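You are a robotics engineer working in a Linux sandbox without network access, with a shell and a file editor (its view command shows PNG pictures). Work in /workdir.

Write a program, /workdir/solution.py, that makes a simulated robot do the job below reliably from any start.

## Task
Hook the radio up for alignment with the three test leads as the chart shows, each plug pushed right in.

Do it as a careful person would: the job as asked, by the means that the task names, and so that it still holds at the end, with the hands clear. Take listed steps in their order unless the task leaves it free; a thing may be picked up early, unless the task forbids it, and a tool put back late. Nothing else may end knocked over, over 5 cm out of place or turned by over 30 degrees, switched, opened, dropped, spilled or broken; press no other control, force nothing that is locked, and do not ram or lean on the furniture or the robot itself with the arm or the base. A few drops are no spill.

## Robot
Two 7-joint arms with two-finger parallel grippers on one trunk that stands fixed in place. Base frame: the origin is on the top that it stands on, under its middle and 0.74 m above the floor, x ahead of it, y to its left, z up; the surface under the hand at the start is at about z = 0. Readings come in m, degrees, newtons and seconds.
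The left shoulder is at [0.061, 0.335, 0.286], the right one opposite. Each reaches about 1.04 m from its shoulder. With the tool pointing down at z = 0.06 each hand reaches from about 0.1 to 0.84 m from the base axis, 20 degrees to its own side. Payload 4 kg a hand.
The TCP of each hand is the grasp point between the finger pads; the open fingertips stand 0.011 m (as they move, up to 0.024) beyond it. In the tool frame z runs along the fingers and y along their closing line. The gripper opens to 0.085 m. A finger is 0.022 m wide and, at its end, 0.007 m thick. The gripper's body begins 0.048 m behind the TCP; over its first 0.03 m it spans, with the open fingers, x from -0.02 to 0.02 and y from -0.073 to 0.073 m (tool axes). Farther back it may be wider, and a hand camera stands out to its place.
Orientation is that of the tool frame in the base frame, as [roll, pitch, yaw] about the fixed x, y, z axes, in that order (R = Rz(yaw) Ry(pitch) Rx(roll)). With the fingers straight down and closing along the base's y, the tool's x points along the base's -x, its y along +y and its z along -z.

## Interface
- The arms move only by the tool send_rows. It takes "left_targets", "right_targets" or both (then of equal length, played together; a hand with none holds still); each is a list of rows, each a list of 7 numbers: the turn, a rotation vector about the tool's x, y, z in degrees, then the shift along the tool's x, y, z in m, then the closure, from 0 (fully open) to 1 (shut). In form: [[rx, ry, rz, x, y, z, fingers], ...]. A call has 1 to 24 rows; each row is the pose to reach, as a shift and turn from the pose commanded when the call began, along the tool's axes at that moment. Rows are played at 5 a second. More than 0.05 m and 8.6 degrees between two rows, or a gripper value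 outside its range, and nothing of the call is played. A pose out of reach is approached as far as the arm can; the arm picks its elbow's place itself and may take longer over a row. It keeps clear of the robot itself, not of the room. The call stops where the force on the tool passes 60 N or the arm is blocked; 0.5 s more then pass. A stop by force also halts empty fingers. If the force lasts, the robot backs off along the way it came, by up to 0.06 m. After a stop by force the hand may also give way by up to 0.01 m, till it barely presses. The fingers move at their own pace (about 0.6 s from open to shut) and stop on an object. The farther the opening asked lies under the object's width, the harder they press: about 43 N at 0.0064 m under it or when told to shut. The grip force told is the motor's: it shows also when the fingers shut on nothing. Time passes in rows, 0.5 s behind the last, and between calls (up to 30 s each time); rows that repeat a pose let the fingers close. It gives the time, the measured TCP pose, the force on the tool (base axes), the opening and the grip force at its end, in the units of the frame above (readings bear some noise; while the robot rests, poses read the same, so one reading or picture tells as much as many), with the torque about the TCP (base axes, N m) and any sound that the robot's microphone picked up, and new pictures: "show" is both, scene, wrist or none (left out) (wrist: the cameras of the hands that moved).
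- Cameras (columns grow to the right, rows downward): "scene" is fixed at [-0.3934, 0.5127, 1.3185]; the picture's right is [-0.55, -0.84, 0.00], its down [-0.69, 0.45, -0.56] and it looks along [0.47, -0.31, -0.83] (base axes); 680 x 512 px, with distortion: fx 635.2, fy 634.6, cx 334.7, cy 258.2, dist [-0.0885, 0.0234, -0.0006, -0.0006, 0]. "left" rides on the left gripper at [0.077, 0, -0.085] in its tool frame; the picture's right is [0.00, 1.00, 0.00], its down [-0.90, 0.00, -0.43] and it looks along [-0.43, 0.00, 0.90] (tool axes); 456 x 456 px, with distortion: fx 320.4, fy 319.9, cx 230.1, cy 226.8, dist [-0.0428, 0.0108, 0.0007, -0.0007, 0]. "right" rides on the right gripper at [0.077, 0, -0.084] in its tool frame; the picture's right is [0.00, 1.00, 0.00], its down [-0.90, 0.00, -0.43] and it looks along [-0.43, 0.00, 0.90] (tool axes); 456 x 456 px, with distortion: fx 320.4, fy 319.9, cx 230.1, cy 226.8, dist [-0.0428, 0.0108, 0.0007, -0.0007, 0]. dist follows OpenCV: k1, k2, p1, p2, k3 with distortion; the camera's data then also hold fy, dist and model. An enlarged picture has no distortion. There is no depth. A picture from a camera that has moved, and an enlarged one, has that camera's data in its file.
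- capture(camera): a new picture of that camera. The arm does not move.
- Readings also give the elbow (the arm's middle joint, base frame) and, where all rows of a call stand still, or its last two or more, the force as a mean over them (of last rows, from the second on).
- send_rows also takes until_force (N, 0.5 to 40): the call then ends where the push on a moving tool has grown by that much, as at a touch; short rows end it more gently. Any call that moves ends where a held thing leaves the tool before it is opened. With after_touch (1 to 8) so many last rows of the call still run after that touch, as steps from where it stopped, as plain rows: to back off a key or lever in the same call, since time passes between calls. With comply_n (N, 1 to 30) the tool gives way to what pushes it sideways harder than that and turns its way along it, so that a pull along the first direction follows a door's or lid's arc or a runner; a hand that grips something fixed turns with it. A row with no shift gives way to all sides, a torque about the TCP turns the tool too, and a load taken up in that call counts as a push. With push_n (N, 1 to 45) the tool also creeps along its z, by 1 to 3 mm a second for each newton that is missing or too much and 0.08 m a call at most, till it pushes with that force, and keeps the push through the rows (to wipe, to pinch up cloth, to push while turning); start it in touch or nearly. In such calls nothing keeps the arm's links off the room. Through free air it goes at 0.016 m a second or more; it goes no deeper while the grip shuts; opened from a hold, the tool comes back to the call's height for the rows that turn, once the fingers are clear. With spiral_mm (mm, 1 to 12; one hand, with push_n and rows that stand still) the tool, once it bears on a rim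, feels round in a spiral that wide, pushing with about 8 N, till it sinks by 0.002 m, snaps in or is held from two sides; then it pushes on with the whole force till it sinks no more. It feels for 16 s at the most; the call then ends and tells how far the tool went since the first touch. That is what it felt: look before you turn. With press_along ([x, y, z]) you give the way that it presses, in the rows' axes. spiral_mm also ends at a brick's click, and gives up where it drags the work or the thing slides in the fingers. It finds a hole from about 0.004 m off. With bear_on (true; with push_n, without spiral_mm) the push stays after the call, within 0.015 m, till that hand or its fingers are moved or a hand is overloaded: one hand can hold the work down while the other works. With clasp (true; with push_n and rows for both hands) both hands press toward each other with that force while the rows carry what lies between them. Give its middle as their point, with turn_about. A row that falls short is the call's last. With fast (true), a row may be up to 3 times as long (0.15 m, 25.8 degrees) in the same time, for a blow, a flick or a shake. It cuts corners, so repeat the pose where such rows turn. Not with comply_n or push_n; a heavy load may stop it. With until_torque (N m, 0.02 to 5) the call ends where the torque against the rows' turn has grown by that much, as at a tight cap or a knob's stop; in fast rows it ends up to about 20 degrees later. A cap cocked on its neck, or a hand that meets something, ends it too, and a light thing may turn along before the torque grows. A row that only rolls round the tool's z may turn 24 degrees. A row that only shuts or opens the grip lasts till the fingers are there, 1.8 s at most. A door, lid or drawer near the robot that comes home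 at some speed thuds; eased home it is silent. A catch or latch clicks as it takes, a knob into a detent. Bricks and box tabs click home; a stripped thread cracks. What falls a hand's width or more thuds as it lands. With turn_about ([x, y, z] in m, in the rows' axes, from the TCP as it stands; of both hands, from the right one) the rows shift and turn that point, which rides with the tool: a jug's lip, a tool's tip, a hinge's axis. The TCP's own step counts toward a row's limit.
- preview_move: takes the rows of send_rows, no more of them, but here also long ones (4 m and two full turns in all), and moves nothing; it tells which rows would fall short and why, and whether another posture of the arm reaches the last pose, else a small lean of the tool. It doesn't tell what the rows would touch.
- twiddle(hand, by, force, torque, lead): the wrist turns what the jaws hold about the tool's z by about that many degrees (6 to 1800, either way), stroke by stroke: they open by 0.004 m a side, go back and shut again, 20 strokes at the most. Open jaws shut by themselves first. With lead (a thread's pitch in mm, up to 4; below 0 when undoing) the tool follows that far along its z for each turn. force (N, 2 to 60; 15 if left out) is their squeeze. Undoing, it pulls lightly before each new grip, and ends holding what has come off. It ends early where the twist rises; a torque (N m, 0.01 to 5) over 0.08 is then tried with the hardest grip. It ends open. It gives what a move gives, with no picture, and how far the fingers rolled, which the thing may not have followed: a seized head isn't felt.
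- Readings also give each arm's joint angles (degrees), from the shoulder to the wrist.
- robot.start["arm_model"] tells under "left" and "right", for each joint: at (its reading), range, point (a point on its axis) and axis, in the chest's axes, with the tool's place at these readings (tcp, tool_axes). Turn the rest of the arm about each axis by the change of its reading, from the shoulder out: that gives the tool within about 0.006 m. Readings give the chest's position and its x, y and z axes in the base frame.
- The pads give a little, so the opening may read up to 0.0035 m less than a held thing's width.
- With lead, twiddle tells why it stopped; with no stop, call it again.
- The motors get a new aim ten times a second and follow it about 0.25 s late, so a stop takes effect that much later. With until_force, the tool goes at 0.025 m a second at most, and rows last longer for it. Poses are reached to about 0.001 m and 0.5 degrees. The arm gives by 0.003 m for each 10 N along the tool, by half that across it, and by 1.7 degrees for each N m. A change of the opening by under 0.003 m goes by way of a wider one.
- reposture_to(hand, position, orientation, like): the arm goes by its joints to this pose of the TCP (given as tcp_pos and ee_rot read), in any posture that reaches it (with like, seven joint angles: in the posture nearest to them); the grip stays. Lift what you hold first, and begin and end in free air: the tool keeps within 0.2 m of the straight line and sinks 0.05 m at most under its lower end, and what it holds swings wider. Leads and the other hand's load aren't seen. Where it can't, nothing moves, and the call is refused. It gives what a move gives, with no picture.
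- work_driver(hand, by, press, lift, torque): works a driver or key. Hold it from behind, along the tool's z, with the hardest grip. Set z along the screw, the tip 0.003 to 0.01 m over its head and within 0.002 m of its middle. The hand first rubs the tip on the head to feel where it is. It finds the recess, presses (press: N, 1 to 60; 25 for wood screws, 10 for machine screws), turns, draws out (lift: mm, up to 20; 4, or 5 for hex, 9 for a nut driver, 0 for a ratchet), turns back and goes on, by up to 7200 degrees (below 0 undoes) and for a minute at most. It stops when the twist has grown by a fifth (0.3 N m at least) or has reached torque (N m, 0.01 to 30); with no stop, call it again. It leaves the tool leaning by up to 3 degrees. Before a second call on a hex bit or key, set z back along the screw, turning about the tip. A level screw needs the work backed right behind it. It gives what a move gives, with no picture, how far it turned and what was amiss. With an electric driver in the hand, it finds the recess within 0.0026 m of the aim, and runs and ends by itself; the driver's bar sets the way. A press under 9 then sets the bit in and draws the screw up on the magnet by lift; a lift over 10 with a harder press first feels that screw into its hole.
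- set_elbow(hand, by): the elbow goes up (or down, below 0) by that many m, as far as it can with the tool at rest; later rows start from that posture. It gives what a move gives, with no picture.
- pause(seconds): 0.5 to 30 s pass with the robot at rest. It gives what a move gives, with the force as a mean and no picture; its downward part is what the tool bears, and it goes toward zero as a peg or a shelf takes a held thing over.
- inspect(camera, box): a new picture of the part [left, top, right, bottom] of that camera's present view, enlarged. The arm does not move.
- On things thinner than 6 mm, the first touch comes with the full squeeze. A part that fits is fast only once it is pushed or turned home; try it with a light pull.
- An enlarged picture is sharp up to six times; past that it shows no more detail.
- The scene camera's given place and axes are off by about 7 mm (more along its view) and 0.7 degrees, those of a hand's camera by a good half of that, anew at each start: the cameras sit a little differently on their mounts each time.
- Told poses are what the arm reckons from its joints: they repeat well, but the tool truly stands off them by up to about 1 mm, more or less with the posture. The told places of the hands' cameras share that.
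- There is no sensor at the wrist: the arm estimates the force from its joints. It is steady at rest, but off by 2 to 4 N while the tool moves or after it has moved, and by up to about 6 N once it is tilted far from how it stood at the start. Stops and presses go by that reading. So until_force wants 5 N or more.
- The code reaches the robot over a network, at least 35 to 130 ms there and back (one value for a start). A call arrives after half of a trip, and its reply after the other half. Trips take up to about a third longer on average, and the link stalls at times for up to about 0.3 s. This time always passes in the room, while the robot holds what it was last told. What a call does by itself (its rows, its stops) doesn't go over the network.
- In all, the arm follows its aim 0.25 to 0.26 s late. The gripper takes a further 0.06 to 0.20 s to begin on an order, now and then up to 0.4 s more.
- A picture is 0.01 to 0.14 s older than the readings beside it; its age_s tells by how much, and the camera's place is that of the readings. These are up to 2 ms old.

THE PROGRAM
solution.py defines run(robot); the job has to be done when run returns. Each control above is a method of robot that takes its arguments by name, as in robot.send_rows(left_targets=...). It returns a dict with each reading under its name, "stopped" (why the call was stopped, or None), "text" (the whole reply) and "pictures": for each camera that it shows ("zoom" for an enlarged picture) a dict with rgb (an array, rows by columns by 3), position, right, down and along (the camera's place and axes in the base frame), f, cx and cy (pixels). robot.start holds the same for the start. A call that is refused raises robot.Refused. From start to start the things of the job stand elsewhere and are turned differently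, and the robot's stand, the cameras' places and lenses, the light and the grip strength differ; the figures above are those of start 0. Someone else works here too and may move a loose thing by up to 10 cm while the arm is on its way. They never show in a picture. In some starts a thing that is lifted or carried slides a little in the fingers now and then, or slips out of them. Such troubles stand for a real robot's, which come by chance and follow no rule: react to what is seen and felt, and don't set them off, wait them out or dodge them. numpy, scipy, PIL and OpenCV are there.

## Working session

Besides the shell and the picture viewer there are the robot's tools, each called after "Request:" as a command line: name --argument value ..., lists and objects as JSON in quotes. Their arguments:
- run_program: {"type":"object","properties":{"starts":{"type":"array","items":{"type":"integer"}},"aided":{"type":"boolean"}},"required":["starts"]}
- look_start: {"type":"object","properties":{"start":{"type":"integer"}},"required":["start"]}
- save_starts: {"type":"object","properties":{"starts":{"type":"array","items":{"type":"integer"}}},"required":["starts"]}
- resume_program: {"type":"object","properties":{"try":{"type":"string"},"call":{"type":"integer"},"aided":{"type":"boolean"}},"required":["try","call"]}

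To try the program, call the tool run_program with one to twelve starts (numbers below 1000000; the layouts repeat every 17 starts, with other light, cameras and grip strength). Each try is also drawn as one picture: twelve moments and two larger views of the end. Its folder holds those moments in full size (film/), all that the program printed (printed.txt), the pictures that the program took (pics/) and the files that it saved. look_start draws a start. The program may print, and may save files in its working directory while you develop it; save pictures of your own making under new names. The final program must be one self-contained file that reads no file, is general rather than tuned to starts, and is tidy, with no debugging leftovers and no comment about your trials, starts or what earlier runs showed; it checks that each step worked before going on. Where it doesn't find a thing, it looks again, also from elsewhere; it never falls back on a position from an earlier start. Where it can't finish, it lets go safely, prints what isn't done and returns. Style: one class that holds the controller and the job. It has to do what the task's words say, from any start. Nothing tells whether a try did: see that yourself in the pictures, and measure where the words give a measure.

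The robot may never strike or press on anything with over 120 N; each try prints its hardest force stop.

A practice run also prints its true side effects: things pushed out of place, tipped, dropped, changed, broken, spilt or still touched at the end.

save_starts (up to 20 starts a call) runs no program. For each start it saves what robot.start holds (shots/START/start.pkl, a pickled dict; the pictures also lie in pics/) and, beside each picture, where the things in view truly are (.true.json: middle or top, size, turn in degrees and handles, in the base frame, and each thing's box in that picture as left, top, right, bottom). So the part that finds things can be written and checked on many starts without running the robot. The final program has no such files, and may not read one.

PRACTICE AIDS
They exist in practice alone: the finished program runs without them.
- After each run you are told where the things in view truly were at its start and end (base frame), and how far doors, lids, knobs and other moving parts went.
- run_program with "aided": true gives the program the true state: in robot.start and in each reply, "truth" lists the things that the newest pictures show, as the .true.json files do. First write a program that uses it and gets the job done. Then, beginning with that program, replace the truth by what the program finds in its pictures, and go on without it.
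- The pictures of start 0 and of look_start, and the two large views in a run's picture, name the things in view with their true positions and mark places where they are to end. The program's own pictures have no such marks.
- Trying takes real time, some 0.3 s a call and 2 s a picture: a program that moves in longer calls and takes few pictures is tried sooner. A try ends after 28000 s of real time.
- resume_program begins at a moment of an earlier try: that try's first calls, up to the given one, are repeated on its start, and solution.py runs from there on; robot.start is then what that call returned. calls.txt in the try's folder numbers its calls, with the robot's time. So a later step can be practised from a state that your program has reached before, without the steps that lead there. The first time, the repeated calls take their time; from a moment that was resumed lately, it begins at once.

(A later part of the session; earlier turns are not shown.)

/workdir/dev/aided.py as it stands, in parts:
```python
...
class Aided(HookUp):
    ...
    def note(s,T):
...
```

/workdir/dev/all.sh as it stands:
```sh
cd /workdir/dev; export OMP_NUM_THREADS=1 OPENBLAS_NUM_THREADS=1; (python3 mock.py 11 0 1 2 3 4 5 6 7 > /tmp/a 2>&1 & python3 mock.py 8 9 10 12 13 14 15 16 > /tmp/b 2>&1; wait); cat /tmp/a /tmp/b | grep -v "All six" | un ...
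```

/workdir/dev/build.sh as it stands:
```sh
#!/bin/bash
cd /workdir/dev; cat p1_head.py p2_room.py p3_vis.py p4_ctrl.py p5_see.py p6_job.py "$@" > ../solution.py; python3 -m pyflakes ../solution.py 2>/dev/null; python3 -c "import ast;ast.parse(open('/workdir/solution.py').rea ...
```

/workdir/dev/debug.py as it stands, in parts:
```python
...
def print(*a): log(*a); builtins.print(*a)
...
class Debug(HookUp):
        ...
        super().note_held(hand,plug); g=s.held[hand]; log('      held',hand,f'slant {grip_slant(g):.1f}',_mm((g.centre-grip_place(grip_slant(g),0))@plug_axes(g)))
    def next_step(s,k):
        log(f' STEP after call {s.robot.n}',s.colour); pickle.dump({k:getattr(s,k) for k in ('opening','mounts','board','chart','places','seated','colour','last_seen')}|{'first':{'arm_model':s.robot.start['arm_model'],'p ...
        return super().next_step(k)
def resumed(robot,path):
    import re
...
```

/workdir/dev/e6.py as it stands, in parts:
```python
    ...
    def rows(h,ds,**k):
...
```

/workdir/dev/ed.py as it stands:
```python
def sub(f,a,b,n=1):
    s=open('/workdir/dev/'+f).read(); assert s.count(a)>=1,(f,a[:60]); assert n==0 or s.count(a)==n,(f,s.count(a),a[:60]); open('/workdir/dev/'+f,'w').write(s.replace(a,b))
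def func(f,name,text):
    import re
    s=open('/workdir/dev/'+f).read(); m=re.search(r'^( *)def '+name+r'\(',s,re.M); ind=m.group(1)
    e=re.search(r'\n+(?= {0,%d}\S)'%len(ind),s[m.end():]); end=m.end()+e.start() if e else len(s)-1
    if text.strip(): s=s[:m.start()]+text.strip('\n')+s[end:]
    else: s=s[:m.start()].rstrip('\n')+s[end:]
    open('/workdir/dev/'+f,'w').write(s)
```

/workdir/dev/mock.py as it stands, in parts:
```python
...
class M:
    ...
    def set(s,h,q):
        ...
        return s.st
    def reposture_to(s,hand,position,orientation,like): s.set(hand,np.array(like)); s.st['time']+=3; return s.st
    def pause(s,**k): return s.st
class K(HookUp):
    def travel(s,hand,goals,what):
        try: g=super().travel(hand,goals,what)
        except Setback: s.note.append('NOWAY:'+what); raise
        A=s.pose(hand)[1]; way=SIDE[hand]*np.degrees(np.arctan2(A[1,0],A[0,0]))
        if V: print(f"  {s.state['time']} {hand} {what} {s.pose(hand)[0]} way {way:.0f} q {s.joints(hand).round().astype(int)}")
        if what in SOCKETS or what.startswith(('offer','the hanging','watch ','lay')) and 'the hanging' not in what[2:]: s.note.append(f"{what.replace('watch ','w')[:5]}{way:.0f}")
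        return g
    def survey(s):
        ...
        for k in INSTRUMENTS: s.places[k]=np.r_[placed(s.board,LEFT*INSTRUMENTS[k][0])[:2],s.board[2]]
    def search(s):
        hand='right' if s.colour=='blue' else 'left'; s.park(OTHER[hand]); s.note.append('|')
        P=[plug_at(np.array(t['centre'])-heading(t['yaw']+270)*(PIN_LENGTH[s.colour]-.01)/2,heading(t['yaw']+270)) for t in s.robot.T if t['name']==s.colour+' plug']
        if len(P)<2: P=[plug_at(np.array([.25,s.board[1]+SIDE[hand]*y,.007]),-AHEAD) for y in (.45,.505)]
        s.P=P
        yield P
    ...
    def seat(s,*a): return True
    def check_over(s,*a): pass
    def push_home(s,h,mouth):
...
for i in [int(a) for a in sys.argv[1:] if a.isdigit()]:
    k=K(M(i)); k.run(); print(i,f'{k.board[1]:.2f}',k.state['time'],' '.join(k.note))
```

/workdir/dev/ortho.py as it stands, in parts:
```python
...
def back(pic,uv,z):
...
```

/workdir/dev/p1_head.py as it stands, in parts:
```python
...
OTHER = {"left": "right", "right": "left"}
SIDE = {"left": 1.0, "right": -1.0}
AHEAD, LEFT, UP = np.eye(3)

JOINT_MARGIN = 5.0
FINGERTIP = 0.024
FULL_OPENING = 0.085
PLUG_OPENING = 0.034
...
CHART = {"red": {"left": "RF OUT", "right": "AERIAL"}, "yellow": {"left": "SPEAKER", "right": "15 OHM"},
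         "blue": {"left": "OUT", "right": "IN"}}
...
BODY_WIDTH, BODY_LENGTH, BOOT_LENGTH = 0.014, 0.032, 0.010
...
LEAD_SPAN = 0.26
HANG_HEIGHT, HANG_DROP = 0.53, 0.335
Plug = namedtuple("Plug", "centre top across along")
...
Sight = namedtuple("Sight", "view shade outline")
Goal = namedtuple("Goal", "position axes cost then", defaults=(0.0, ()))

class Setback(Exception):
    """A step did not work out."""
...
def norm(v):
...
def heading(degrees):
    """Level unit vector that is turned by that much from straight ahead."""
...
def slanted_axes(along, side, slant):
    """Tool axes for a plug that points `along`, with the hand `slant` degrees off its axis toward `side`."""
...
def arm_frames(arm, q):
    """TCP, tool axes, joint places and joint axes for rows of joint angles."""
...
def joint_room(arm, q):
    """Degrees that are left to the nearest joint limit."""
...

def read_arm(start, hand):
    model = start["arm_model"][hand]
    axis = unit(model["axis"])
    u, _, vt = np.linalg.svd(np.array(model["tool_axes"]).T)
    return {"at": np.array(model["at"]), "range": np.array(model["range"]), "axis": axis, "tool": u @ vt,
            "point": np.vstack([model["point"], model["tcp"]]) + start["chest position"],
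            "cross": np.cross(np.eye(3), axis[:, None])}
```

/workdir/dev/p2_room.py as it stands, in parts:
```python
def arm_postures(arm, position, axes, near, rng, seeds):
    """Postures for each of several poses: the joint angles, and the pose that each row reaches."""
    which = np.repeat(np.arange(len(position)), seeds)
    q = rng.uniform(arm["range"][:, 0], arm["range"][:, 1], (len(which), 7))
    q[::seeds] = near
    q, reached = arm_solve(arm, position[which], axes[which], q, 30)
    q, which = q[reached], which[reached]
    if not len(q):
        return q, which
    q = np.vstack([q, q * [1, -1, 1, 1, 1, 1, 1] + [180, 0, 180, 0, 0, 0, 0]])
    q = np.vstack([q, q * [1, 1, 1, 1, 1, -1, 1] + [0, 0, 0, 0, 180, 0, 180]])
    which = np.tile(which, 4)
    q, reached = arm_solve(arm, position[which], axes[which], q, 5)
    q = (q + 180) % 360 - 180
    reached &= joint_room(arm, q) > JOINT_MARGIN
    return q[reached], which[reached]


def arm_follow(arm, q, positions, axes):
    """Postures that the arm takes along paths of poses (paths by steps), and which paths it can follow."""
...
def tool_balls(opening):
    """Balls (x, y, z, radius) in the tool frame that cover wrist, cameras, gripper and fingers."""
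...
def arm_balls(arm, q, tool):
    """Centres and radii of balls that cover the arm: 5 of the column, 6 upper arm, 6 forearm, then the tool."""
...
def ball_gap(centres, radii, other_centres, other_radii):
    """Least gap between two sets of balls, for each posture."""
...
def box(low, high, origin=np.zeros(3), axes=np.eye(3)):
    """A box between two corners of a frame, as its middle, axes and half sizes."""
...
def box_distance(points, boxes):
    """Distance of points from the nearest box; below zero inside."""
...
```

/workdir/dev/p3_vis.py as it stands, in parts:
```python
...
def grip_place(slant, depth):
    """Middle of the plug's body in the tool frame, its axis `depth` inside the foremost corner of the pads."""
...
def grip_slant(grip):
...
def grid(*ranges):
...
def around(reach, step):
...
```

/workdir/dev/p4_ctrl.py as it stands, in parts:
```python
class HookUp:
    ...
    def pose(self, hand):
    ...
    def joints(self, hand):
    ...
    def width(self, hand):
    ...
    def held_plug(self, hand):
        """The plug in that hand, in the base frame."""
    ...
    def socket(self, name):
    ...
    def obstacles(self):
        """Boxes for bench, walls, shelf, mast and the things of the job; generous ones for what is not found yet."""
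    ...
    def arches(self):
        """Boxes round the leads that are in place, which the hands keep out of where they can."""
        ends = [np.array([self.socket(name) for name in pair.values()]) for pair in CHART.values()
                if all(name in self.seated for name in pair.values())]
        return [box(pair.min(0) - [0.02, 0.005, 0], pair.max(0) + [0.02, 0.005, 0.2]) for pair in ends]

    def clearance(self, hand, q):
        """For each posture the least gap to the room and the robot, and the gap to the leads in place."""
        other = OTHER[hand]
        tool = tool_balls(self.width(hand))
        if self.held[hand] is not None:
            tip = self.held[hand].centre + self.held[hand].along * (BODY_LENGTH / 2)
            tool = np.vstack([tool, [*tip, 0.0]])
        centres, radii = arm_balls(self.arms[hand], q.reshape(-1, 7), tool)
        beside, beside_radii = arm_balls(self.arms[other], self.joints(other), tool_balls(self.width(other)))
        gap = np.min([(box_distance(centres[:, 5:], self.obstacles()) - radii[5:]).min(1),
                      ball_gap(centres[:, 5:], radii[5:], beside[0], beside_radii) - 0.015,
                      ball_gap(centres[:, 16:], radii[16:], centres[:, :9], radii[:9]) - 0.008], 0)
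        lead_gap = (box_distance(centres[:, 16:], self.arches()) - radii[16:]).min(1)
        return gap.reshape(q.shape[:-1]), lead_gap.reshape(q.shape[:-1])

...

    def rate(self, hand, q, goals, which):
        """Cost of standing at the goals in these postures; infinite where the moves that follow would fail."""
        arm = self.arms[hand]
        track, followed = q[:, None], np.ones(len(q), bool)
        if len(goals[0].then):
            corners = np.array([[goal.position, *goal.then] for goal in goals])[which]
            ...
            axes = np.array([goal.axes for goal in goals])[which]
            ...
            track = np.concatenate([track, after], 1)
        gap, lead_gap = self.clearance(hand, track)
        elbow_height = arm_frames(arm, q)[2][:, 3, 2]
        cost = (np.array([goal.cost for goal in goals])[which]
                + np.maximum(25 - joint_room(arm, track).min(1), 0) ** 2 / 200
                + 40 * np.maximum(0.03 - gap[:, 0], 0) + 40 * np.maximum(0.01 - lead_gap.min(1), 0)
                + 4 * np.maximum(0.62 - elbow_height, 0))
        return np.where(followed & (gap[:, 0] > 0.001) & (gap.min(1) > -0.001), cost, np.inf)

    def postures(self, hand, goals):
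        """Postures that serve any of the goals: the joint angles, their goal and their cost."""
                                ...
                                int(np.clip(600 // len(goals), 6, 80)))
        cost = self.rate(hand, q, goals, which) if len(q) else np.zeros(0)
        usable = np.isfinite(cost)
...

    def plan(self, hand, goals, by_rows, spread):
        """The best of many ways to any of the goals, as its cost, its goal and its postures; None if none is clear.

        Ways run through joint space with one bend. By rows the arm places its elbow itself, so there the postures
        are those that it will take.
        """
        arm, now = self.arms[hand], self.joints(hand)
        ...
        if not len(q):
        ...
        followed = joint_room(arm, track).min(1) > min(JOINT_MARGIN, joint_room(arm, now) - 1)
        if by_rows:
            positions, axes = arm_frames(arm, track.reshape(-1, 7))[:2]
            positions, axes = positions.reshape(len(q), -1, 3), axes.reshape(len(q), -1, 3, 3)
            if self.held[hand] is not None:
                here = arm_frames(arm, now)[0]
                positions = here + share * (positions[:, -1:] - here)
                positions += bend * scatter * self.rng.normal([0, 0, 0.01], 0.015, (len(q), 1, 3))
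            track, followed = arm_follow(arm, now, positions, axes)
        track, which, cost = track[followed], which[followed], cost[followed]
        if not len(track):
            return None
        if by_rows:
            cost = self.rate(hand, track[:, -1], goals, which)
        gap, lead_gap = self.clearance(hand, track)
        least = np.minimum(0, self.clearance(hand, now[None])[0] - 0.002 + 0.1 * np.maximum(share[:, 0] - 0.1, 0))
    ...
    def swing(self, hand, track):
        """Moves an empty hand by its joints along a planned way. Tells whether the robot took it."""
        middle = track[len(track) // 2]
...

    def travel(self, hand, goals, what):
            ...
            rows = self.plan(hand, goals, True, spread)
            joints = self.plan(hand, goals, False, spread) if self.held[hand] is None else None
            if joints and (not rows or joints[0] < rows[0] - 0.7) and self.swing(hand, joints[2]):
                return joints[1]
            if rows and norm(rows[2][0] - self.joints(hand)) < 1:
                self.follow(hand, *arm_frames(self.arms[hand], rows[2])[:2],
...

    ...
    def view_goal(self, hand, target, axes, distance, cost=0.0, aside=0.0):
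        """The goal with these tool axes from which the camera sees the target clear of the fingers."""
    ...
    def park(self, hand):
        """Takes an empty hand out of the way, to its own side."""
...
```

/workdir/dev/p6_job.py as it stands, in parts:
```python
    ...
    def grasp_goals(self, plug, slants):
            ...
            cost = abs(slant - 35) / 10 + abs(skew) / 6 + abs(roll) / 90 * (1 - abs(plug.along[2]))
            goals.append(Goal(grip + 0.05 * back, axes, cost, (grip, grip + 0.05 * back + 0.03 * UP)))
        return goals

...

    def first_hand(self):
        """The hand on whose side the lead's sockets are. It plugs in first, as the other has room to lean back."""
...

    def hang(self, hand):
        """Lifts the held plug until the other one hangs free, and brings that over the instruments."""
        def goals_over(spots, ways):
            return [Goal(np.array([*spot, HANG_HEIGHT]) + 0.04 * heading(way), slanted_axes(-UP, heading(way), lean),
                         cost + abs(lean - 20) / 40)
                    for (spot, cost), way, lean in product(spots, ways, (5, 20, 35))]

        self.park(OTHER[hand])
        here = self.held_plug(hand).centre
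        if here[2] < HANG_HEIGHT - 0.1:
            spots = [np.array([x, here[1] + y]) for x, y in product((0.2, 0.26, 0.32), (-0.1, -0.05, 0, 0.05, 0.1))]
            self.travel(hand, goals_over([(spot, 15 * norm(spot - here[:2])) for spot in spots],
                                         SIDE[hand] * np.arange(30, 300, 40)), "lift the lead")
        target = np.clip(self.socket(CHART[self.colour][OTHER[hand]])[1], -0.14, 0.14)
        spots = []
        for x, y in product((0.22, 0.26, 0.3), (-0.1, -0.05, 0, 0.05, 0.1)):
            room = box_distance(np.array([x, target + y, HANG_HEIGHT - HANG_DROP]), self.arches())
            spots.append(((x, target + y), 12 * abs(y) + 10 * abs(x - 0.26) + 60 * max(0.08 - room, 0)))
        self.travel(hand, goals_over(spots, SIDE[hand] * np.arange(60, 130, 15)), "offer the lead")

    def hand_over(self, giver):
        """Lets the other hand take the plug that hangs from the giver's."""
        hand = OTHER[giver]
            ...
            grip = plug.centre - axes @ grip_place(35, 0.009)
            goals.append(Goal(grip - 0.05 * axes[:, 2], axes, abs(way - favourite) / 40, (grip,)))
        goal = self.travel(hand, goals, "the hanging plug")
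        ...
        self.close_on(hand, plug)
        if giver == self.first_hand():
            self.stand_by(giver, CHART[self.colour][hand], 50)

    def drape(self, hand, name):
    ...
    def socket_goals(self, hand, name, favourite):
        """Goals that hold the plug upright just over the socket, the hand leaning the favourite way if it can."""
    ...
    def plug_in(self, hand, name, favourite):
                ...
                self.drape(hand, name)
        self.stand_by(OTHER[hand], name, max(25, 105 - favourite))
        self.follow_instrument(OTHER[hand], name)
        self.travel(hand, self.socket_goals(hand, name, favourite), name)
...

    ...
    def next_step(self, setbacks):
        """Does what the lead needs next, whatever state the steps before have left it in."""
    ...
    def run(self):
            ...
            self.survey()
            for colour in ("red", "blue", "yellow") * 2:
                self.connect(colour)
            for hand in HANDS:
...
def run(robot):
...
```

```bash
cd /workdir/dev; python3 - <<'E'
from ed import *
sub('p4_ctrl.py','''        return [box(pair.min(0) - [0.02, 0.005, 0], pair.max(0) + [0.02, 0.005, 0.2]) for pair in ends]''',
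'''        return [box(pair.min(0) - [0.015, 0.005, 0], pair.max(0) + [ahead, 0.005, height])
                for pair in ends for ahead, height in ((0.025, 0.14), (0.12, 0.05))]''')
func('p4_ctrl.py','clearance','''
    def clearance(self, hand, q, alone=False):
        """For each posture the least gap to the room and the robot, and the gap to the leads in place.

        With `alone`, the other arm is taken to have moved out of the way.
        """
        other, parts = OTHER[hand], slice(5 if alone else None)
        tool = tool_balls(self.width(hand))
        if self.held[hand] is not None:
            tip = self.held[hand].centre + self.held[hand].along * (BODY_LENGTH / 2)
            tool = np.vstack([tool, [*tip, 0.0]])
        centres, radii = arm_balls(self.arms[hand], q.reshape(-1, 7), tool)
        beside, beside_radii = arm_balls(self.arms[other], self.joints(other), tool_balls(self.width(other)))
        gap = np.min([(box_distance(centres[:, 5:], self.obstacles()) - radii[5:]).min(1),
                      ball_gap(centres[:, 5:], radii[5:], beside[0, parts], beside_radii[parts]) - 0.015,
                      ball_gap(centres[:, 16:], radii[16:], centres[:, :9], radii[:9]) - 0.008], 0)
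        lead_gap = (box_distance(centres[:, 16:], self.arches()) - radii[16:]).min(1)
        return gap.reshape(q.shape[:-1]), lead_gap.reshape(q.shape[:-1])
''')
sub('p4_ctrl.py','def rate(self, hand, q, goals, which):','def rate(self, hand, q, goals, which, alone=False):')
sub('p4_ctrl.py','''        gap, lead_gap = self.clearance(hand, track)
        elbow''','''        gap, lead_gap = self.clearance(hand, track, alone)
        elbow''')
sub('p4_ctrl.py','''                + 4 * np.maximum(0.62 - elbow_height, 0))''','''                + 4 * np.maximum(0.62 - elbow_height, 0)
                + np.array([goal.wound_cost for goal in goals])[which] * (q[:, 6] > WOUND_WRIST))''')
sub('p1_head.py','''"position axes cost then", defaults=(0.0, ()))''','''"position axes cost then wound_cost", defaults=(0.0, (), 0.0))''')
sub('p1_head.py','JOINT_MARGIN = 5.0\n','JOINT_MARGIN = 5.0\nWOUND_WRIST = 45.0\n')
sub('p4_ctrl.py','def postures(self, hand, goals):','def postures(self, hand, goals, alone=False):')
sub('p4_ctrl.py','self.rate(hand, q, goals, which) if len','self.rate(hand, q, goals, which, alone) if len')
sub('p4_ctrl.py','''        if by_rows:
            positions, axes = arm_frames(arm, track.reshape(-1, 7))[:2]
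            positions, axes = positions.reshape(len(q), -1, 3), axes.reshape(len(q), -1, 3, 3)
            if self.held[hand] is not None:
                here = arm_frames(arm, now)[0]
                positions = here + share * (positions[:, -1:] - here)
                positions += bend * scatter * self.rng.normal([0, 0, 0.01], 0.015, (len(q), 1, 3))
            track, followed = arm_follow(arm, now, positions, axes)
        track, which, cost = track[followed], which[followed], cost[followed]
''','''        positions, axes = arm_frames(arm, track.reshape(-1, 7))[:2]
        positions, axes, kind = positions.reshape(len(q), -1, 3), axes.reshape(len(q), -1, 3, 3), True
        if self.held[hand] is not None:
            here = arm_frames(arm, now)[0]
            straight = here + share * (positions[:, -1:] - here)
            if by_rows:
                positions = straight + bend * scatter * self.rng.normal([0, 0, 0.01], 0.015, (len(q), 1, 3))
            twists_lead = self.anchor(hand) is not None and np.einsum("pkij,pij->pk", axes, axes[:, 0]).min(1) < -0.7
            kind = (norm(positions - straight).max(1) < 0.07) & np.logical_not(twists_lead)
        if by_rows:
            track, followed = arm_follow(arm, now, positions, axes)
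        track, which, cost = track[followed & kind], which[followed & kind], cost[followed & kind]
''')
sub('p4_ctrl.py','''        are those that it will take.
''','''        are those that it will take. A hand that holds a plug keeps near the straight line.
''')
sub('p4_ctrl.py','''            joints = self.plan(hand, goals, False, spread) if self.held[hand] is None else None
            if joints and (not rows or joints[0] < rows[0] - 0.7) and self.swing(hand, joints[2]):
''','''            joints = self.plan(hand, goals, False, spread)
            gain = 0.7 if self.held[hand] is None else 2.5
            if joints and (not rows or joints[0] < rows[0] - gain) and self.swing(hand, joints[2]):
''')
sub('p4_ctrl.py','Moves an empty hand by','Moves the hand by')
sub('p6_job.py','''(grip, grip + 0.05 * back + 0.03 * UP)))''','''(grip, grip + 0.05 * back + 0.03 * UP), 1.5))''')
func('p6_job.py','hang','''
    def hang(self, hand):
        """Lifts the held plug until the other one hangs free, and brings that over the instruments."""
        def goals_over(spots, ways, wound_cost):
            return [Goal(np.array([*spot, HANG_HEIGHT]) + 0.04 * heading(SIDE[hand] * way),
                         slanted_axes(-UP, heading(SIDE[hand] * way), lean),
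                         cost + abs(lean - 20) / 40 + abs(way - 105) / 100, (), wound_cost)
                    for (spot, cost), way, lean in product(spots, ways, (5, 20, 35))]

        self.park(OTHER[hand])
        here = self.held_plug(hand).centre
        spots = [(spot, 15 * norm(spot - here[:2])) for spot in grid((0.2, 0.26, 0.32), here[1] + around(0.1, 0.05))]
        if here[2] < HANG_HEIGHT - 0.1:
            self.travel(hand, goals_over(spots, range(30, 300, 40), 1.0), "lift the lead")
        if self.joints(hand)[6] > WOUND_WRIST:
            self.travel(hand, goals_over(spots, range(0, 130, 30), 20.0), "unwind its wrist")
        spots, target = [], self.socket(CHART[self.colour][OTHER[hand]])[1]
        for x, y in product((0.22, 0.26, 0.3), around(0.1, 0.05)):
            room = box_distance(np.array([x, target + y, HANG_HEIGHT - HANG_DROP]), self.arches())
            spots.append(((x, target + y), 12 * abs(y) + 10 * abs(x - 0.26) + 60 * max(0.08 - room, 0)))
        self.travel(hand, goals_over(spots, range(45, 130, 15), 20.0), "offer the lead")
''')
sub('p6_job.py','abs(way - favourite) / 40, (grip,)))','abs(way - favourite) / 40, (grip,), 20.0))')
sub('p6_job.py','''        if giver == self.first_hand():
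            self.stand_by(giver, CHART[self.colour][hand], 50)
''','''        self.travel(giver, [Goal(plug.centre + [x, SIDE[giver] * y, z], slanted_axes(-UP, heading(SIDE[giver] * way), 30),
                                 abs(way - 60) / 60 + 10 * (z - y))
                            for x, y, z, way in product((-0.04, 0.02), (0.12, 0.18), (0.08, 0.15), range(15, 120, 15))],
                    "bring its plug down")
''')
func('p6_job.py','stand_by','''
    def stand_by(self, hand, name, claimed):
        """Brings the hand to where it sees the socket from the side, clear of a posture that the other arm needs."""
        target, anchor, arm = self.socket(name) + 0.02 * UP, self.anchor(hand), self.arms[OTHER[hand]]
        centres, radii = arm_balls(arm, claimed, tool_balls(PLUG_OPENING))
        crosswise, tool, goals = arm_frames(arm, claimed)[1][0, :, 1], tool_balls(self.width(hand)), []
        for way, lean, distance, aside in product(range(0, 115, 15), (25, 35), (0.26, 0.3, 0.35), (-0.25, 0.25)):
            side = heading(SIDE[hand] * way)
            goal = self.view_goal(hand, target, slanted_axes(-UP, side, lean), distance, aside=aside)
            room = ball_gap(goal.position + tool[:, :3] @ goal.axes.T, tool[:, 3], centres[0], radii)
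            if room > 0.025 and (self.held[hand] is None or norm(goal.position - anchor) < LEAD_SPAN):
                crowding = max(0.05 - room, 0) + max(0.08 - SIDE[hand] * (goal.position - target)[1], 0)
                goals.append(goal._replace(cost=5 * distance + 40 * crowding - 3 * abs(side @ crosswise)))
        self.travel(hand, goals, f"watch {name}")
''')
sub('p6_job.py','''        self.stand_by(OTHER[hand], name, max(25, 105 - favourite))
''','''        q, _, cost = self.postures(hand, self.socket_goals(hand, name, favourite), alone=True)
        if not len(q):
            raise Setback(f"the {hand} hand cannot reach {name}")
        self.stand_by(OTHER[hand], name, q[np.argmin(cost + norm(q - self.joints(hand)) / 100)])
''')
sub('p6_job.py','''            for colour in ("red", "blue", "yellow") * 2:
''','''            for colour in 2 * sorted(CHART, key=lambda colour: -abs(self.lead_middle(colour)[1])):
''')
func('p6_job.py','first_hand','''
    def lead_middle(self, colour):
        return np.mean([self.socket(name) for name in CHART[colour].values()], 0)

    def first_hand(self):
        """The hand on whose side the lead's sockets are. It plugs in first, as the other has room to lean back."""
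        return "left" if self.lead_middle(self.colour)[1] > 0 else "right"
''')
sub('mock.py',"def reposture_to(s,hand,position,orientation,like): s.set","def reposture_to(s,hand,position,orientation,like): s.rp=True; s.set")
sub('mock.py',"        try: g=super()","        s.robot.rp=False\n        try: g=super()")
sub('mock.py',"        if V: print","        if s.robot.rp and s.held[hand] is not None: s.note.append('*'+what[:4])\n        if V: print")
sub('mock.py',"    def check_over","    def next_step(s,k):\n        if k>2: raise KeyError\n        super().next_step(k)\n    def check_over")
sub('mock.py',"k=K(M(i)); k.run(); print(","k=K(M(i))\n    try: k.run()\n    except KeyError: k.note.append('FAIL')\n    print(")
sub('all.sh','grep -v "All six"','grep -vE "All six|^Setback"')
E
./build.sh debug.py; time bash all.sh
```

```text
1437 ../solution.py
  1 11 -0.11 244.8 | out NOWAY:offer the lead *offe offer120 the h75 wIN60 IN20 lay o105 wOUT15 OUT80 | out offer90 the h45 w15 O75 15 OH10 lay o120 wSPEA30 SPEAK60 | out offer105 the h75 wRF O60 RF OU30 lay o90 wAERI45 AERIA30
  1 0 -0.11 226.0 | out offer120 the h75 wIN45 IN50 lay o105 wOUT15 OUT100 | out offer90 the h45 w15 O75 15 OH-10 lay o105 wSPEA30 SPEAK50 | out offer105 the h75 wRF O60 RF OU20 lay o105 wAERI45 AERIA30
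  1 1 -0.12 243.4 | out offer120 the h75 wIN45 IN50 lay o105 wOUT30 OUT80 | out offer75 the h45 w15 O75 15 OH-10 lay o105 wSPEA30 SPEAK50 | out offer105 the h75 wRF O60 RF OU20 lay o90 wAERI45 AERIA30
  1 2 0.06 242.2 | out offer120 the h105 wRF O75 RF OU30 lay o120 wAERI15 AERIA100 | out offer120 the h75 wIN60 IN20 lay o120 wOUT30 OUT60 | out offer105 the h75 wSPEA45 SPEAK20 lay o105 w15 O90 15 OH-10
  1 3 -0.01 103.2 | out offer120 the h75 wIN60 IN40 lay o105 wOUT15 OUT90 | out NOWAY:offer the lead NOWAY:offer the lead NOWAY:offer the lead FAIL
  1 4 -0.01 90.4 | out offer105 the h75 wIN60 IN30 lay o120 wOUT15 OUT110 | out NOWAY:offer the lead NOWAY:offer the lead NOWAY:offer the lead FAIL
  1 5 0.01 221.2 | out offer120 the h75 wIN60 IN20 lay o105 wOUT15 OUT80 | out offer120 the h75 wRF O60 RF OU30 lay o120 wAERI15 AERIA70 | out offer90 the h45 w15 O90 15 OH-10 lay o105 wSPEA45 SPEAK30
  1 6 0.12 172.2 | out *offe offer105 the h75 wRF O60 RF OU50 lay o120 wAERI15 AERIA100 | out offer90 the h75 wIN60 IN30 lay o90 wOUT45 OUT40 | out NOWAY:offer the lead NOWAY:offer the lead NOWAY:offer the lead FAIL
  1 7 0.12 96.8 | out offer120 the h105 wRF O60 RF OU50 lay o120 wAERI15 AERIA100 | out NOWAY:offer the lead NOWAY:offer the lead NOWAY:offer the lead FAIL
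  1 8 0.08 96.0 | out *offe offer105 the h75 wRF O60 RF OU40 lay o120 wAERI15 AERIA100 | out NOWAY:offer the lead NOWAY:offer the lead NOWAY:offer the lead FAIL
  1 9 -0.08 251.4 | out NOWAY:unwind its wrist *unwi offer120 the h90 wIN90 IN20 lay o120 wOUT15 OUT80 | out offer90 the h45 w15 O75 15 OH-0 lay o120 wSPEA30 SPEAK60 | out *offe offer120 the h75 wRF O60 RF OU30 lay o90 wAERI45 AERIA30
  1 10 -0.21 230.6 | out *offe offer120 the h90 wIN45 IN50 lay o105 wOUT30 OUT60 | out *unwi offer75 the h45 w15 O105 15 OH-10 lay o120 wSPEA30 *SPEA SPEAK70 | out offer90 the h45 wAERI45 AERIA40 lay o120 wRF O45 RF OU40
  1 12 -0.20 227.6 | out offer120 the h75 wIN45 IN50 lay o105 wOUT30 OUT60 | out offer75 the h45 w15 O75 15 OH-10 lay o105 wSPEA30 SPEAK70 | out offer90 the h45 wAERI45 AERIA30 lay o120 wRF O45 RF OU40
  1 13 -0.00 89.8 | INNER offer105 the h75 wIN60 IN20 lay o120 wOUT15 OUT110 | out NOWAY:offer the lead NOWAY:offer the lead NOWAY:offer the lead FAIL
  1 14 -0.09 228.2 | out offer120 the h75 wIN45 IN40 lay o105 wOUT15 OUT100 | out offer90 the h45 w15 O75 15 OH-0 lay o120 wSPEA30 SPEAK50 | out offer105 the h75 wRF O60 RF OU20 lay o90 wAERI45 AERIA30
  1 15 -0.09 269.6 | INNER offer120 the h90 wIN60 IN50 lay o120 wOUT15 OUT90 | out offer120 the h45 w15 O75 15 OH-10 lay o120 wSPEA30 SPEAK60 | out offer105 the h75 wRF O60 RF OU20 lay o105 wAERI45 AERIA30
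  1 16 -0.08 255.2 | out offer120 the h75 wIN60 IN50 lay o120 wOUT15 OUT110 | out offer120 the h45 *brin *watc w15 O75 15 OH-10 lay o105 wSPEA30 SPEAK50 | out offer105 the h75 wRF O60 RF OU30 lay o105 wAERI45 AERIA30
real	3m4.426s
user	5m38.367s
sys	0m11.506s
```

```bash
cd /workdir/dev; export OMP_NUM_THREADS=1; cat > t.py <<'E'
import sys; n=int(sys.argv[1]); sys.argv=['x']
exec(open('mock.py').read())
k=K(M(n))
keep={}
old=K.travel
def tr(s,h,g,w): keep['a']=(h,g); return old(s,h,g,w)
K.travel=tr
try: k.run()
except KeyError: pass
h,g=keep['a']; print(h,k.pose(h)[0],k.joints(h),k.pose(OTHER[h])[0],k.joints(OTHER[h]),k.clearance(h,k.joints(h)[None]))
q,w,c=k.postures(h,g); o=np.argsort(c+norm(q-k.joints(h))/100)
print(len(q),len(g))
for i in o[:6]: print(q[i].round(),g[w[i]].position,c[i].round(2))
E
(python3 t.py 3 | tail -8 >/tmp/a & python3 t.py 7 | tail -8; wait); cat /tmp/a
```

```text
right [ 0.294 -0.413  0.53 ] [-100.01  -31.42  -32.16   80.87  156.64 -105.1     8.66] [0.3  0.45 0.34] [ 72.65 -33.04  59.81 107.06  28.12  90.95 -61.91] (array([0.018], dtype=float32), array([0.679], dtype=float32))
924 270
[ -31.  -22.  -41.   78.  150. -103.   39.] [ 0.24  -0.082  0.53 ] 0.76
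[ -41.  -18.  -50.   75.  151. -101.   41.] [ 0.28  -0.082  0.53 ] 0.98
[  8. -11. -23.  77. 162. -98.  39.] [ 0.25  -0.086  0.53 ] 0.71
[ -9.  -7. -35.  73. 161. -98.  44.] [ 0.29  -0.086  0.53 ] 1.01
[ -28.  -27.  -36.   80.  147. -107.   40.] [ 0.2   -0.082  0.53 ] 1.62
[  8.  -6. -22.  74. 164. -97.  41.] [ 0.29  -0.086  0.53 ] 1.33
left [0.26  0.558 0.53 ] [ 124.82   16.34  159.09   87.64 -157.32  -87.02  -53.  ] [ 0.3  -0.45  0.34] [ 41.17 -13.89  54.27 107.02  11.39  81.37  10.56] (array([0.046], dtype=float32), array([0.677], dtype=float32))
1101 270
[ 123.  -35.   31.   82. -155. -107.   -7.] [0.25  0.176 0.53 ] 1.1
[ 116.  -44.   16.   94. -154.  -95.  -16.] [0.21  0.176 0.53 ] 1.0
[  97.  -27.   25.   84. -164. -100.   -7.] [0.24  0.172 0.53 ] 1.17
[ 122.  -46.   14.   94. -151.  -98.  -22.] [0.21  0.176 0.53 ] 1.1
[ 136.  -45.   23.   92. -142.  -97.  -24.] [0.25  0.126 0.53 ] 1.24
[ 124.  -48.   22.   91. -156.  -98.   -3.] [0.22  0.178 0.53 ] 1.3
```

```bash
cd /workdir/dev; python3 - <<'E'
from ed import *
sub('p4_ctrl.py','''                + 4 * np.maximum(0.62 - elbow_height, 0)
                + np.array([goal.wound_cost for goal in goals])[which] * (q[:, 6] > WOUND_WRIST))''','''                + 4 * np.maximum(0.62 - elbow_height, 0) + ((q[:, [0, 2, 4]] / [130, 90, 90]) ** 2).sum(1)
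                + np.array([goal.wound_cost for goal in goals])[which] * is_wound(q))''')
sub('p1_head.py','WOUND_WRIST = 45.0\n','')
sub('p1_head.py','''def read_arm(''','''def is_wound(q):
    """Whether the arm is twisted so that it has little room left for the turns of plugging in."""
    return (q[..., 6] > 45) | (np.abs(q[..., [2, 4]]) > 110).any(-1)


def read_arm(''')
sub('p6_job.py','self.joints(hand)[6] > WOUND_WRIST','is_wound(self.joints(hand))')
E
./build.sh debug.py; time bash all.sh
```

```text
1441 ../solution.py
  1 11 -0.11 231.6 | out offer120 the h75 wIN45 IN50 lay o105 wOUT15 OUT100 | out offer90 the h45 w15 O90 15 OH-10 lay o105 wSPEA30 SPEAK60 | out offer105 the h75 wRF O60 RF OU30 lay o120 wAERI45 AERIA30
  1 0 -0.11 254.6 | out offer120 the h75 wIN45 IN40 lay o105 wOUT15 OUT90 | out offer120 the h45 *watc w15 O90 15 OH-10 lay o120 wSPEA30 SPEAK50 | out offer105 the h75 wRF O60 RF OU20 lay o120 wAERI45 AERIA30
  1 1 -0.12 240.2 | out offer120 the h75 wIN45 IN50 lay o105 wOUT15 OUT90 | out offer75 the h45 w15 O90 15 OH-10 lay o105 wSPEA30 SPEAK50 | out offer105 the h75 wRF O60 RF OU20 lay o120 wAERI45 AERIA30
  1 2 0.06 101.8 | out offer120 the h75 wRF O60 RF OU20 lay o105 wAERI15 AERIA100 | out NOWAY:unwind its wrist NOWAY:unwind its wrist NOWAY:unwind its wrist FAIL
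  1 3 -0.01 101.4 | out offer120 the h75 wIN60 IN30 lay o105 wOUT15 OUT90 | out *lift NOWAY:unwind its wrist NOWAY:unwind its wrist NOWAY:unwind its wrist FAIL
  1 4 -0.01 87.4 | out offer120 the h75 wIN60 IN30 lay o105 wOUT15 OUT110 | out *lift NOWAY:unwind its wrist NOWAY:unwind its wrist NOWAY:unwind its wrist FAIL
  1 5 0.01 222.8 | out offer120 the h75 wIN60 IN20 lay o105 wOUT15 OUT80 | out offer120 the h75 wRF O60 RF OU20 lay o105 wAERI15 AERIA60 | out offer90 the h45 w15 O90 15 OH-10 lay o105 wSPEA45 SPEAK30
  1 6 0.12 105.2 | out offer105 the h75 wRF O45 RF OU50 lay o105 wAERI15 AERIA100 | out NOWAY:lift the lead NOWAY:lift the lead NOWAY:unwind its wrist FAIL
  1 7 0.12 233.6 | out offer120 the h75 wRF O45 RF OU50 lay o105 wAERI15 AERIA100 | out *offe offer120 the h75 wIN60 IN30 lay o120 wOUT30 OUT50 | out offer105 the h75 wSPEA60 SPEAK20 lay o105 w15 O90 15 OH-10
  1 8 0.08 230.6 | out offer120 the h75 wRF O60 RF OU30 lay o105 wAERI15 AERIA100 | out offer105 the h75 wIN60 IN20 lay o105 wOUT30 OUT60 | out offer105 the h75 wSPEA45 SPEAK20 lay o120 w15 O90 15 OH-10
  1 9 -0.08 222.8 | out offer120 the h75 wIN60 IN50 lay o105 wOUT15 OUT90 | out offer90 the h45 w15 O90 15 OH-10 lay o105 wSPEA30 SPEAK50 | out offer105 the h75 wRF O60 RF OU20 lay o120 wAERI45 AERIA30
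  1 10 -0.21 231.0 | out *offe offer120 the h75 wIN45 IN60 lay o105 wOUT45 OUT60 | out offer90 the h45 w15 O75 15 OH-10 lay o105 wSPEA30 SPEAK70 | out *unwi offer75 the h45 wAERI45 AERIA20 lay o105 wRF O30 RF OU40
  1 12 -0.20 223.0 | out offer120 the h75 wIN45 IN50 lay o105 wOUT30 OUT60 | out offer90 the h45 w15 O90 15 OH-10 lay o105 wSPEA30 SPEAK60 | out offer90 the h45 wAERI45 AERIA30 lay o120 wRF O45 RF OU30
  1 13 -0.00 108.4 | INNER offer120 the h75 wIN60 IN30 lay o120 wOUT15 OUT110 | out offer105 the h75 FAIL
  1 14 -0.09 224.0 | out offer120 the h75 wIN45 IN50 lay o105 wOUT15 OUT100 | out offer90 the h45 w15 O90 15 OH-10 lay o105 wSPEA30 SPEAK40 | out offer105 the h75 wRF O60 RF OU20 lay o120 wAERI45 AERIA30
  1 15 -0.09 271.0 | INNER offer120 the h75 wIN60 IN50 lay o105 wOUT15 OUT100 | out offer90 the h45 w15 O90 15 OH-10 lay o105 wSPEA30 SPEAK50 | out offer105 the h75 wRF O60 RF OU20 lay o105 wAERI45 AERIA30
  1 16 -0.08 237.4 | out offer120 the h75 wIN45 IN50 lay o105 wOUT15 OUT90 | out offer90 the h45 w15 O90 15 OH-10 lay o105 wSPEA30 SPEAK40 | out offer105 the h75 wRF O60 RF OU20 lay o120 wAERI45 AERIA30
real	2m42.660s
user	5m7.908s
sys	0m11.897s
```

```bash
cd /workdir/dev; export OMP_NUM_THREADS=1; (python3 mock.py 2 3 4 -v | grep -E "left (the red|lift|its rest)" >/tmp/a & python3 mock.py 6 13 -v | grep -E "(the (red|blue)|lift|Setb|bring)"; wait); cat /tmp/a; awk '/^13 /,/^14 /' layouts.txt | cut -c1-90
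```

```text
  8.6 left the red plug [0.382 0.711 0.072] way -169 q [ -35   71   11   44   11  104 -150]
  22.4 left lift the lead [0.281 0.702 0.53 ] way -170 q [ -71   11    1   56  -18  103 -123]
  51.2 left bring its plug down [0.32  0.345 0.275] way 60 q [-43  15 -24 106 -13  84 -37]
  91.0 right the blue plug [ 0.238 -0.361  0.07 ] way 132 q [ 166  -61  130  124 -133  -83  -30]
Setback: the right hand finds no way to lift the lead.
Setback: the right hand finds no way to lift the lead.
  105.2 right lift the lead [ 0.32  -0.382  0.53 ] way -90 q [ 143    7  130   79 -149 -110  -93]
Setback: the right hand finds no way to unwind its wrist.
6 0.12 105.2 | out offer105 the h75 wRF O45 RF OU50 lay o105 wAERI15 AERIA100 | out NOWAY:lift the lead NOWAY:lift the lead NOWAY:unwind its wrist FAIL
  8.0 right the blue plug [ 0.225 -0.454  0.072] way 142 q [  28   47   38  129    5   45 -139]
  21.4 right lift the lead [ 0.161 -0.455  0.53 ] way -170 q [ -13  -43   20   94    1   94 -158]
  40.4 right bring its plug down [ 0.28  -0.353  0.275] way 60 q [ 10  10  44 113 -19  89 -19]
  75.0 left the red plug [0.27  0.604 0.076] way 145 q [  64  -92   72  124   73   88 -155]
  88.4 left lift the lead [0.285 0.526 0.53 ] way 150 q [  65  -52   37   78   30  105 -162]
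  108.4 left bring its plug down [0.22  0.322 0.275] way 60 q [ 84 -47  67 123  12  82 -89]
Setback: the left hand cannot reach RF OUT.
Setback: the left hand cannot reach RF OUT.
Setback: the left hand cannot reach RF OUT.
  8.8 left the red plug [0.229 0.604 0.068] way 150 q [   1   56   33  113   22   52 -142]
  22.2 left lift the lead [0.161 0.606 0.53 ] way -170 q [   2  -34   50   83    4   91 -140]
  77.6 left its rest [0.3  0.45 0.34] way 0 q [ 16  -8  36 107   5  80  20]
  3.6 left its rest [0.3  0.45 0.34] way 135 q [ -41   -5  -12  105   -1   80 -106]
  89.2 left the red plug [0.285 0.595 0.07 ] way 168 q [ 128  -62  138   96 -128  -95   -3]
  101.4 left lift the lead [0.281 0.691 0.53 ] way -170 q [  51  -45   52   73 -142  -94   11]
  75.2 left the red plug [0.341 0.606 0.072] way -172 q [ 135  -60  159   76 -149  -93    6]
  87.4 left lift the lead [0.281 0.598 0.53 ] way -170 q [  48  -31   56   72 -154 -102    9]
13 cam [-0.2296 -0.4843  1.0165] 472.6 (512, 680, 3) L [0.4112, 0.4814, 0.2779] [180.0, -0
     blue plug [0.191, -0.478, 0.007] [0.014, 0.014, 0.072] -64.0
     blue plug [0.215, -0.528, 0.007] [0.014, 0.014, 0.072] -64.0
     red plug [0.243, 0.556, 0.007] [0.014, 0.014, 0.052] -125.0
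     red plug [0.275, 0.601, 0.007] [0.014, 0.014, 0.052] -125.0
     signal generator [0.223, 0.263, 0.046] [0.15, 0.13, 0.068] -89.0
     test speaker [0.232, -0.282, 0.04] [0.13, 0.13, 0.056] -89.0
     yellow plug [0.245, 0.42, 0.007] [0.014, 0.014, 0.072] -109.0
     yellow plug [0.263, 0.472, 0.007] [0.014, 0.014, 0.072] -109.0
     yellow polishing cloth [0.569, 0.76, 0.017] None None
14 cam [-0.1428 -0.013   1.202 ] 473.0 (512, 680, 3) L [0.4164, 0.1939, 0.3299] [180.0, -0
```

```bash
cd /workdir/dev; export OMP_NUM_THREADS=1; python3 - <<'E'
from ed import *
sub('p2_room.py','''    reached &= joint_room(arm, q) > JOINT_MARGIN
''','''    reached &= (joint_room(arm, q) > JOINT_MARGIN) & (np.abs(q[:, [2, 4]]) < 120).all(1)
''')
func('p1_head.py','is_wound','')
sub('p1_head.py','JOINT_MARGIN = 5.0\n','JOINT_MARGIN = 5.0\nWOUND_WRIST = 45.0  # past this roll, the wrist has too little room left for the turns of plugging in\n')
sub('p4_ctrl.py','is_wound(q))','(q[:, 6] > WOUND_WRIST))')
sub('p6_job.py','is_wound(self.joints(hand))','self.joints(hand)[6] > WOUND_WRIST')
E
cat > t.py <<'E'
import sys; sys.argv=['x']
exec(open('mock.py').read())
s=K(M(13)); s.survey(); s.colour='red'; hand='left'; print(s.board,s.chart)
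s.state['right_joint angles']=[-21,-6,5,106,1,80,-19]; s.state[hand+'_width']=.014
for sl in (20,25,30,35,40,45):
    al=np.array([np.sin(np.radians(sl)),0,np.cos(np.radians(sl))])
    s.held={hand:Plug(grip_place(sl,.007),np.cross(LEFT,al),LEFT,al),OTHER[hand]:None}
    gs=s.socket_goals(hand,'RF OUT',50)
    q,w,cost=s.postures(hand,gs); print(sl,sorted(set((w*10-60).tolist())))
    q,w=arm_postures(s.arms[hand],np.array([g.then[0] for g in gs]),np.array([g.axes for g in gs]),s.joints(hand),s.rng,40)
    gap=s.clearance(hand,q)[0]
    print('   ',[(k*10-60,int(1000*gap[w==k].max()),int(q[w==k][0,3])) for k in range(4,14) if (w==k).any()])
E
python3 t.py; grep -E "speaker|generator" layouts.txt | awk '{print $3}' | tr -d '[,' | sort -n | sed -n '1,4p;$p' | tr '\n' ' '
```

```text
[ 0.227 -0.005  1.   ] None
20 [-60, -50, -40, -30, -20, -10, 0, 10, 20]
    [(-20, 0, 135), (-10, 0, 136), (0, 0, 137), (10, 0, 138), (20, 0, 139)]
25 [-60, -50, -40, -30, -20, -10, 0, 10, 20, 30]
    [(-20, 0, 132), (-10, 0, 133), (0, 0, 133), (10, 0, 135), (20, 0, 137), (30, 0, 139)]
30 [-60, -50, -40, -30, -20, -10, 0, 10, 20, 30, 40]
    [(-20, 0, 128), (-10, 0, 129), (0, 0, 130), (10, 0, 132), (20, 0, 134), (30, 0, 137), (40, 0, 139)]
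35 [-60, -50, -40, -30, -20, -10, 0, 10, 20, 30, 40]
    [(-20, 0, 125), (-10, 0, 126), (0, 0, 126), (10, 0, 129), (20, 0, 131), (30, 0, 134), (40, 0, 138)]
40 [-60, -50, -40, -30, -20, -10, 0, 10, 20, 30, 40, 50]
    [(-20, 0, 121), (-10, 0, 123), (0, 0, 123), (10, 0, 125), (20, 0, 128), (30, 0, 132), (40, 0, 135), (50, 0, 139)]
45 [-60, -50, -40, -30, -20, -10, 0, 10, 20, 30, 40, 50, 60]
    [(-20, 0, 118), (-10, 0, 119), (0, 0, 121), (10, 0, 122), (20, 0, 125), (30, 0, 129), (40, 0, 133), (50, 0, 137), (60, 0, 139)]
0.222 0.222 0.222 0.223 0.239 
```

```bash
cd /workdir/dev; python3 - <<'E'
from ed import *
sub('mock.py',"    def search(s):","        if s.chart is None: s.chart=s.board+[.115,0,0]\n    def search(s):")
E
./build.sh debug.py; bash all.sh | grep -E "FAIL|NOWAY|\*|rror"
```

```text
1437 ../solution.py
  1 8 0.08 236.0 | out offer120 the h75 wRF O60 RF OU30 lay o105 wAERI15 AERIA100 | out offer105 the h75 wIN60 IN20 lay o105 wOUT30 OUT60 | out NOWAY:unwind its wrist *unwi offer105 the h75 wSPEA45 SPEAK20 lay o120 w15 O90 15 OH-10
  1 10 -0.21 247.2 | out *offe offer120 the h75 wIN45 IN50 lay o105 wOUT30 OUT60 | out offer90 the h45 w15 O90 15 OH-10 lay o105 wSPEA30 SPEAK70 | out offer90 the h45 wAERI45 AERIA20 lay o120 wRF O30 RF OU40
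  1 13 -0.00 124.2 | out offer120 the h75 wIN60 IN20 lay o105 wOUT15 OUT110 | out offer75 the h75 wRF O60 NOWAY:RF OUT wRF O60 NOWAY:RF OUT wRF O60 NOWAY:RF OUT FAIL
```

```bash
cd /workdir/dev; export OMP_NUM_THREADS=1; cat > t.py <<'E'
import sys; n=int(sys.argv[1]); sys.argv=['x']
exec(open('mock.py').read())
k=K(M(n))
keep={}
old=K.travel
def tr(s,h,g,w): keep['a']=(h,g); return old(s,h,g,w)
K.travel=tr
try: k.run()
except KeyError: pass
h,g=keep['a']; print(h,k.pose(h)[0],k.joints(h),k.pose(OTHER[h])[0],k.joints(OTHER[h]),k.clearance(h,k.joints(h)[None]),grip_slant(k.held[h]))
for alone in (False,True):
  q,w,c=k.postures(h,g,alone); o=np.argsort(c+norm(q-k.joints(h))/100)
  print(len(q),len(g),set(w*10-60))
  for i in o[:4]: print(q[i].round(),w[i]*10-60,c[i].round(2),k.clearance(h,q[i][None]))
E
python3 t.py 13 | tail -11 | sed 's/np.int64//g'
```

```text
left [0.24  0.322 0.275] [ 123.13  -87.48   23.77  122.9  -149.4  -108.51    8.64] [0.167 0.131 0.238] [ 46.78  17.29 -13.35 112.1  -42.34  40.94 -88.73] (array([0.011], dtype=float32), array([0.472], dtype=float32)) 45.00110358714349
155 23 {(0), (-30), (40), (10), (-20), (50), (20), (-10), (60), (30)}
[  8.  33.   5. 125. -20.  66.  -6.] 20 1.75 (array([0.029], dtype=float32), array([0.346], dtype=float32))
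[ 10.  33.   8. 125. -21.  67.  -5.] 20 1.77 (array([0.029], dtype=float32), array([0.346], dtype=float32))
[-13.  33. -14. 128. -16.  60. -18.] 30 1.71 (array([0.029], dtype=float32), array([0.362], dtype=float32))
[ -7.  35. -14. 125. -13.  63. -18.] 20 1.71 (array([0.029], dtype=float32), array([0.346], dtype=float32))
247 23 {(0), (-30), (-60), (40), (10), (-20), (-50), (50), (20), (-10), (-40), (60), (30)}
[ 15.  34.  16. 125. -23.  68.  -1.] 20 1.82 (array([0.029], dtype=float32), array([0.346], dtype=float32))
[ -4.  34. -11. 125. -14.  63. -16.] 20 1.71 (array([0.029], dtype=float32), array([0.346], dtype=float32))
[-13.  33. -14. 128. -16.  60. -18.] 30 1.71 (array([0.029], dtype=float32), array([0.362], dtype=float32))
[-15.  34. -16. 128. -15.  60. -20.] 30 1.72 (array([0.029], dtype=float32), array([0.362], dtype=float32))
```

```bash
cd /workdir/dev; export OMP_NUM_THREADS=1; python3 - <<'E'
from ed import *
sub('p2_room.py','''(np.abs(q[:, [2, 4]]) < 120).all(1)
''','''(np.abs(q[:, [2, 4]]) < 120).all(1) & (q[:, 5] > 0)
''')
sub('p4_ctrl.py','''                + 4 * np.maximum(0.62 - elbow_height, 0) + ((q[:, [0, 2, 4]] / [130, 90, 90]) ** 2).sum(1)
''','''                + 4 * np.maximum(0.62 - elbow_height, 0) + (twist + twist ** 2).sum(1)
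''')
sub('p4_ctrl.py','''        elbow_height = arm_frames(arm, q)[2][:, 3, 2]
''','''        elbow_height, twist = arm_frames(arm, q)[2][:, 3, 2], (q[:, [0, 2, 4]] / [130, 90, 90]) ** 2
''')
E
./build.sh debug.py; bash all.sh | grep -E "FAIL|NOWAY|\*|rror|INNER"
```

```text
1437 ../solution.py
  1 0 -0.11 252.6 | out offer120 the h75 wIN45 IN50 lay o105 wOUT15 OUT90 | out offer75 the h45 w15 O90 15 OH-10 lay o105 wSPEA30 SPEAK50 | out *unwi offer105 the h75 wRF O60 RF OU20 lay o120 wAERI45 AERIA30
  1 10 -0.21 246.8 | out *offe offer120 the h75 wIN45 IN50 lay o105 wOUT30 OUT60 | out offer90 the h45 w15 O90 15 OH-10 lay o105 wSPEA15 SPEAK90 | out offer90 the h45 wAERI45 AERIA20 lay o120 wRF O45 RF OU30
  1 15 -0.09 240.2 | INNER offer120 the h75 wIN60 IN50 lay o105 wOUT15 OUT90 | out offer90 the h45 w15 O90 15 OH-10 lay o105 wSPEA30 SPEAK50 | out offer105 the h75 wRF O60 RF OU20 lay o105 wAERI45 AERIA30
  1 16 -0.08 227.6 | out offer120 the h75 wIN45 IN50 lay o105 wOUT15 OUT90 | out offer90 the h45 w15 O90 15 OH-10 lay o105 wSPEA30 SPEAK40 | out *unwi offer105 the h75 wRF O60 RF OU20 lay o120 wAERI45 AERIA30
```

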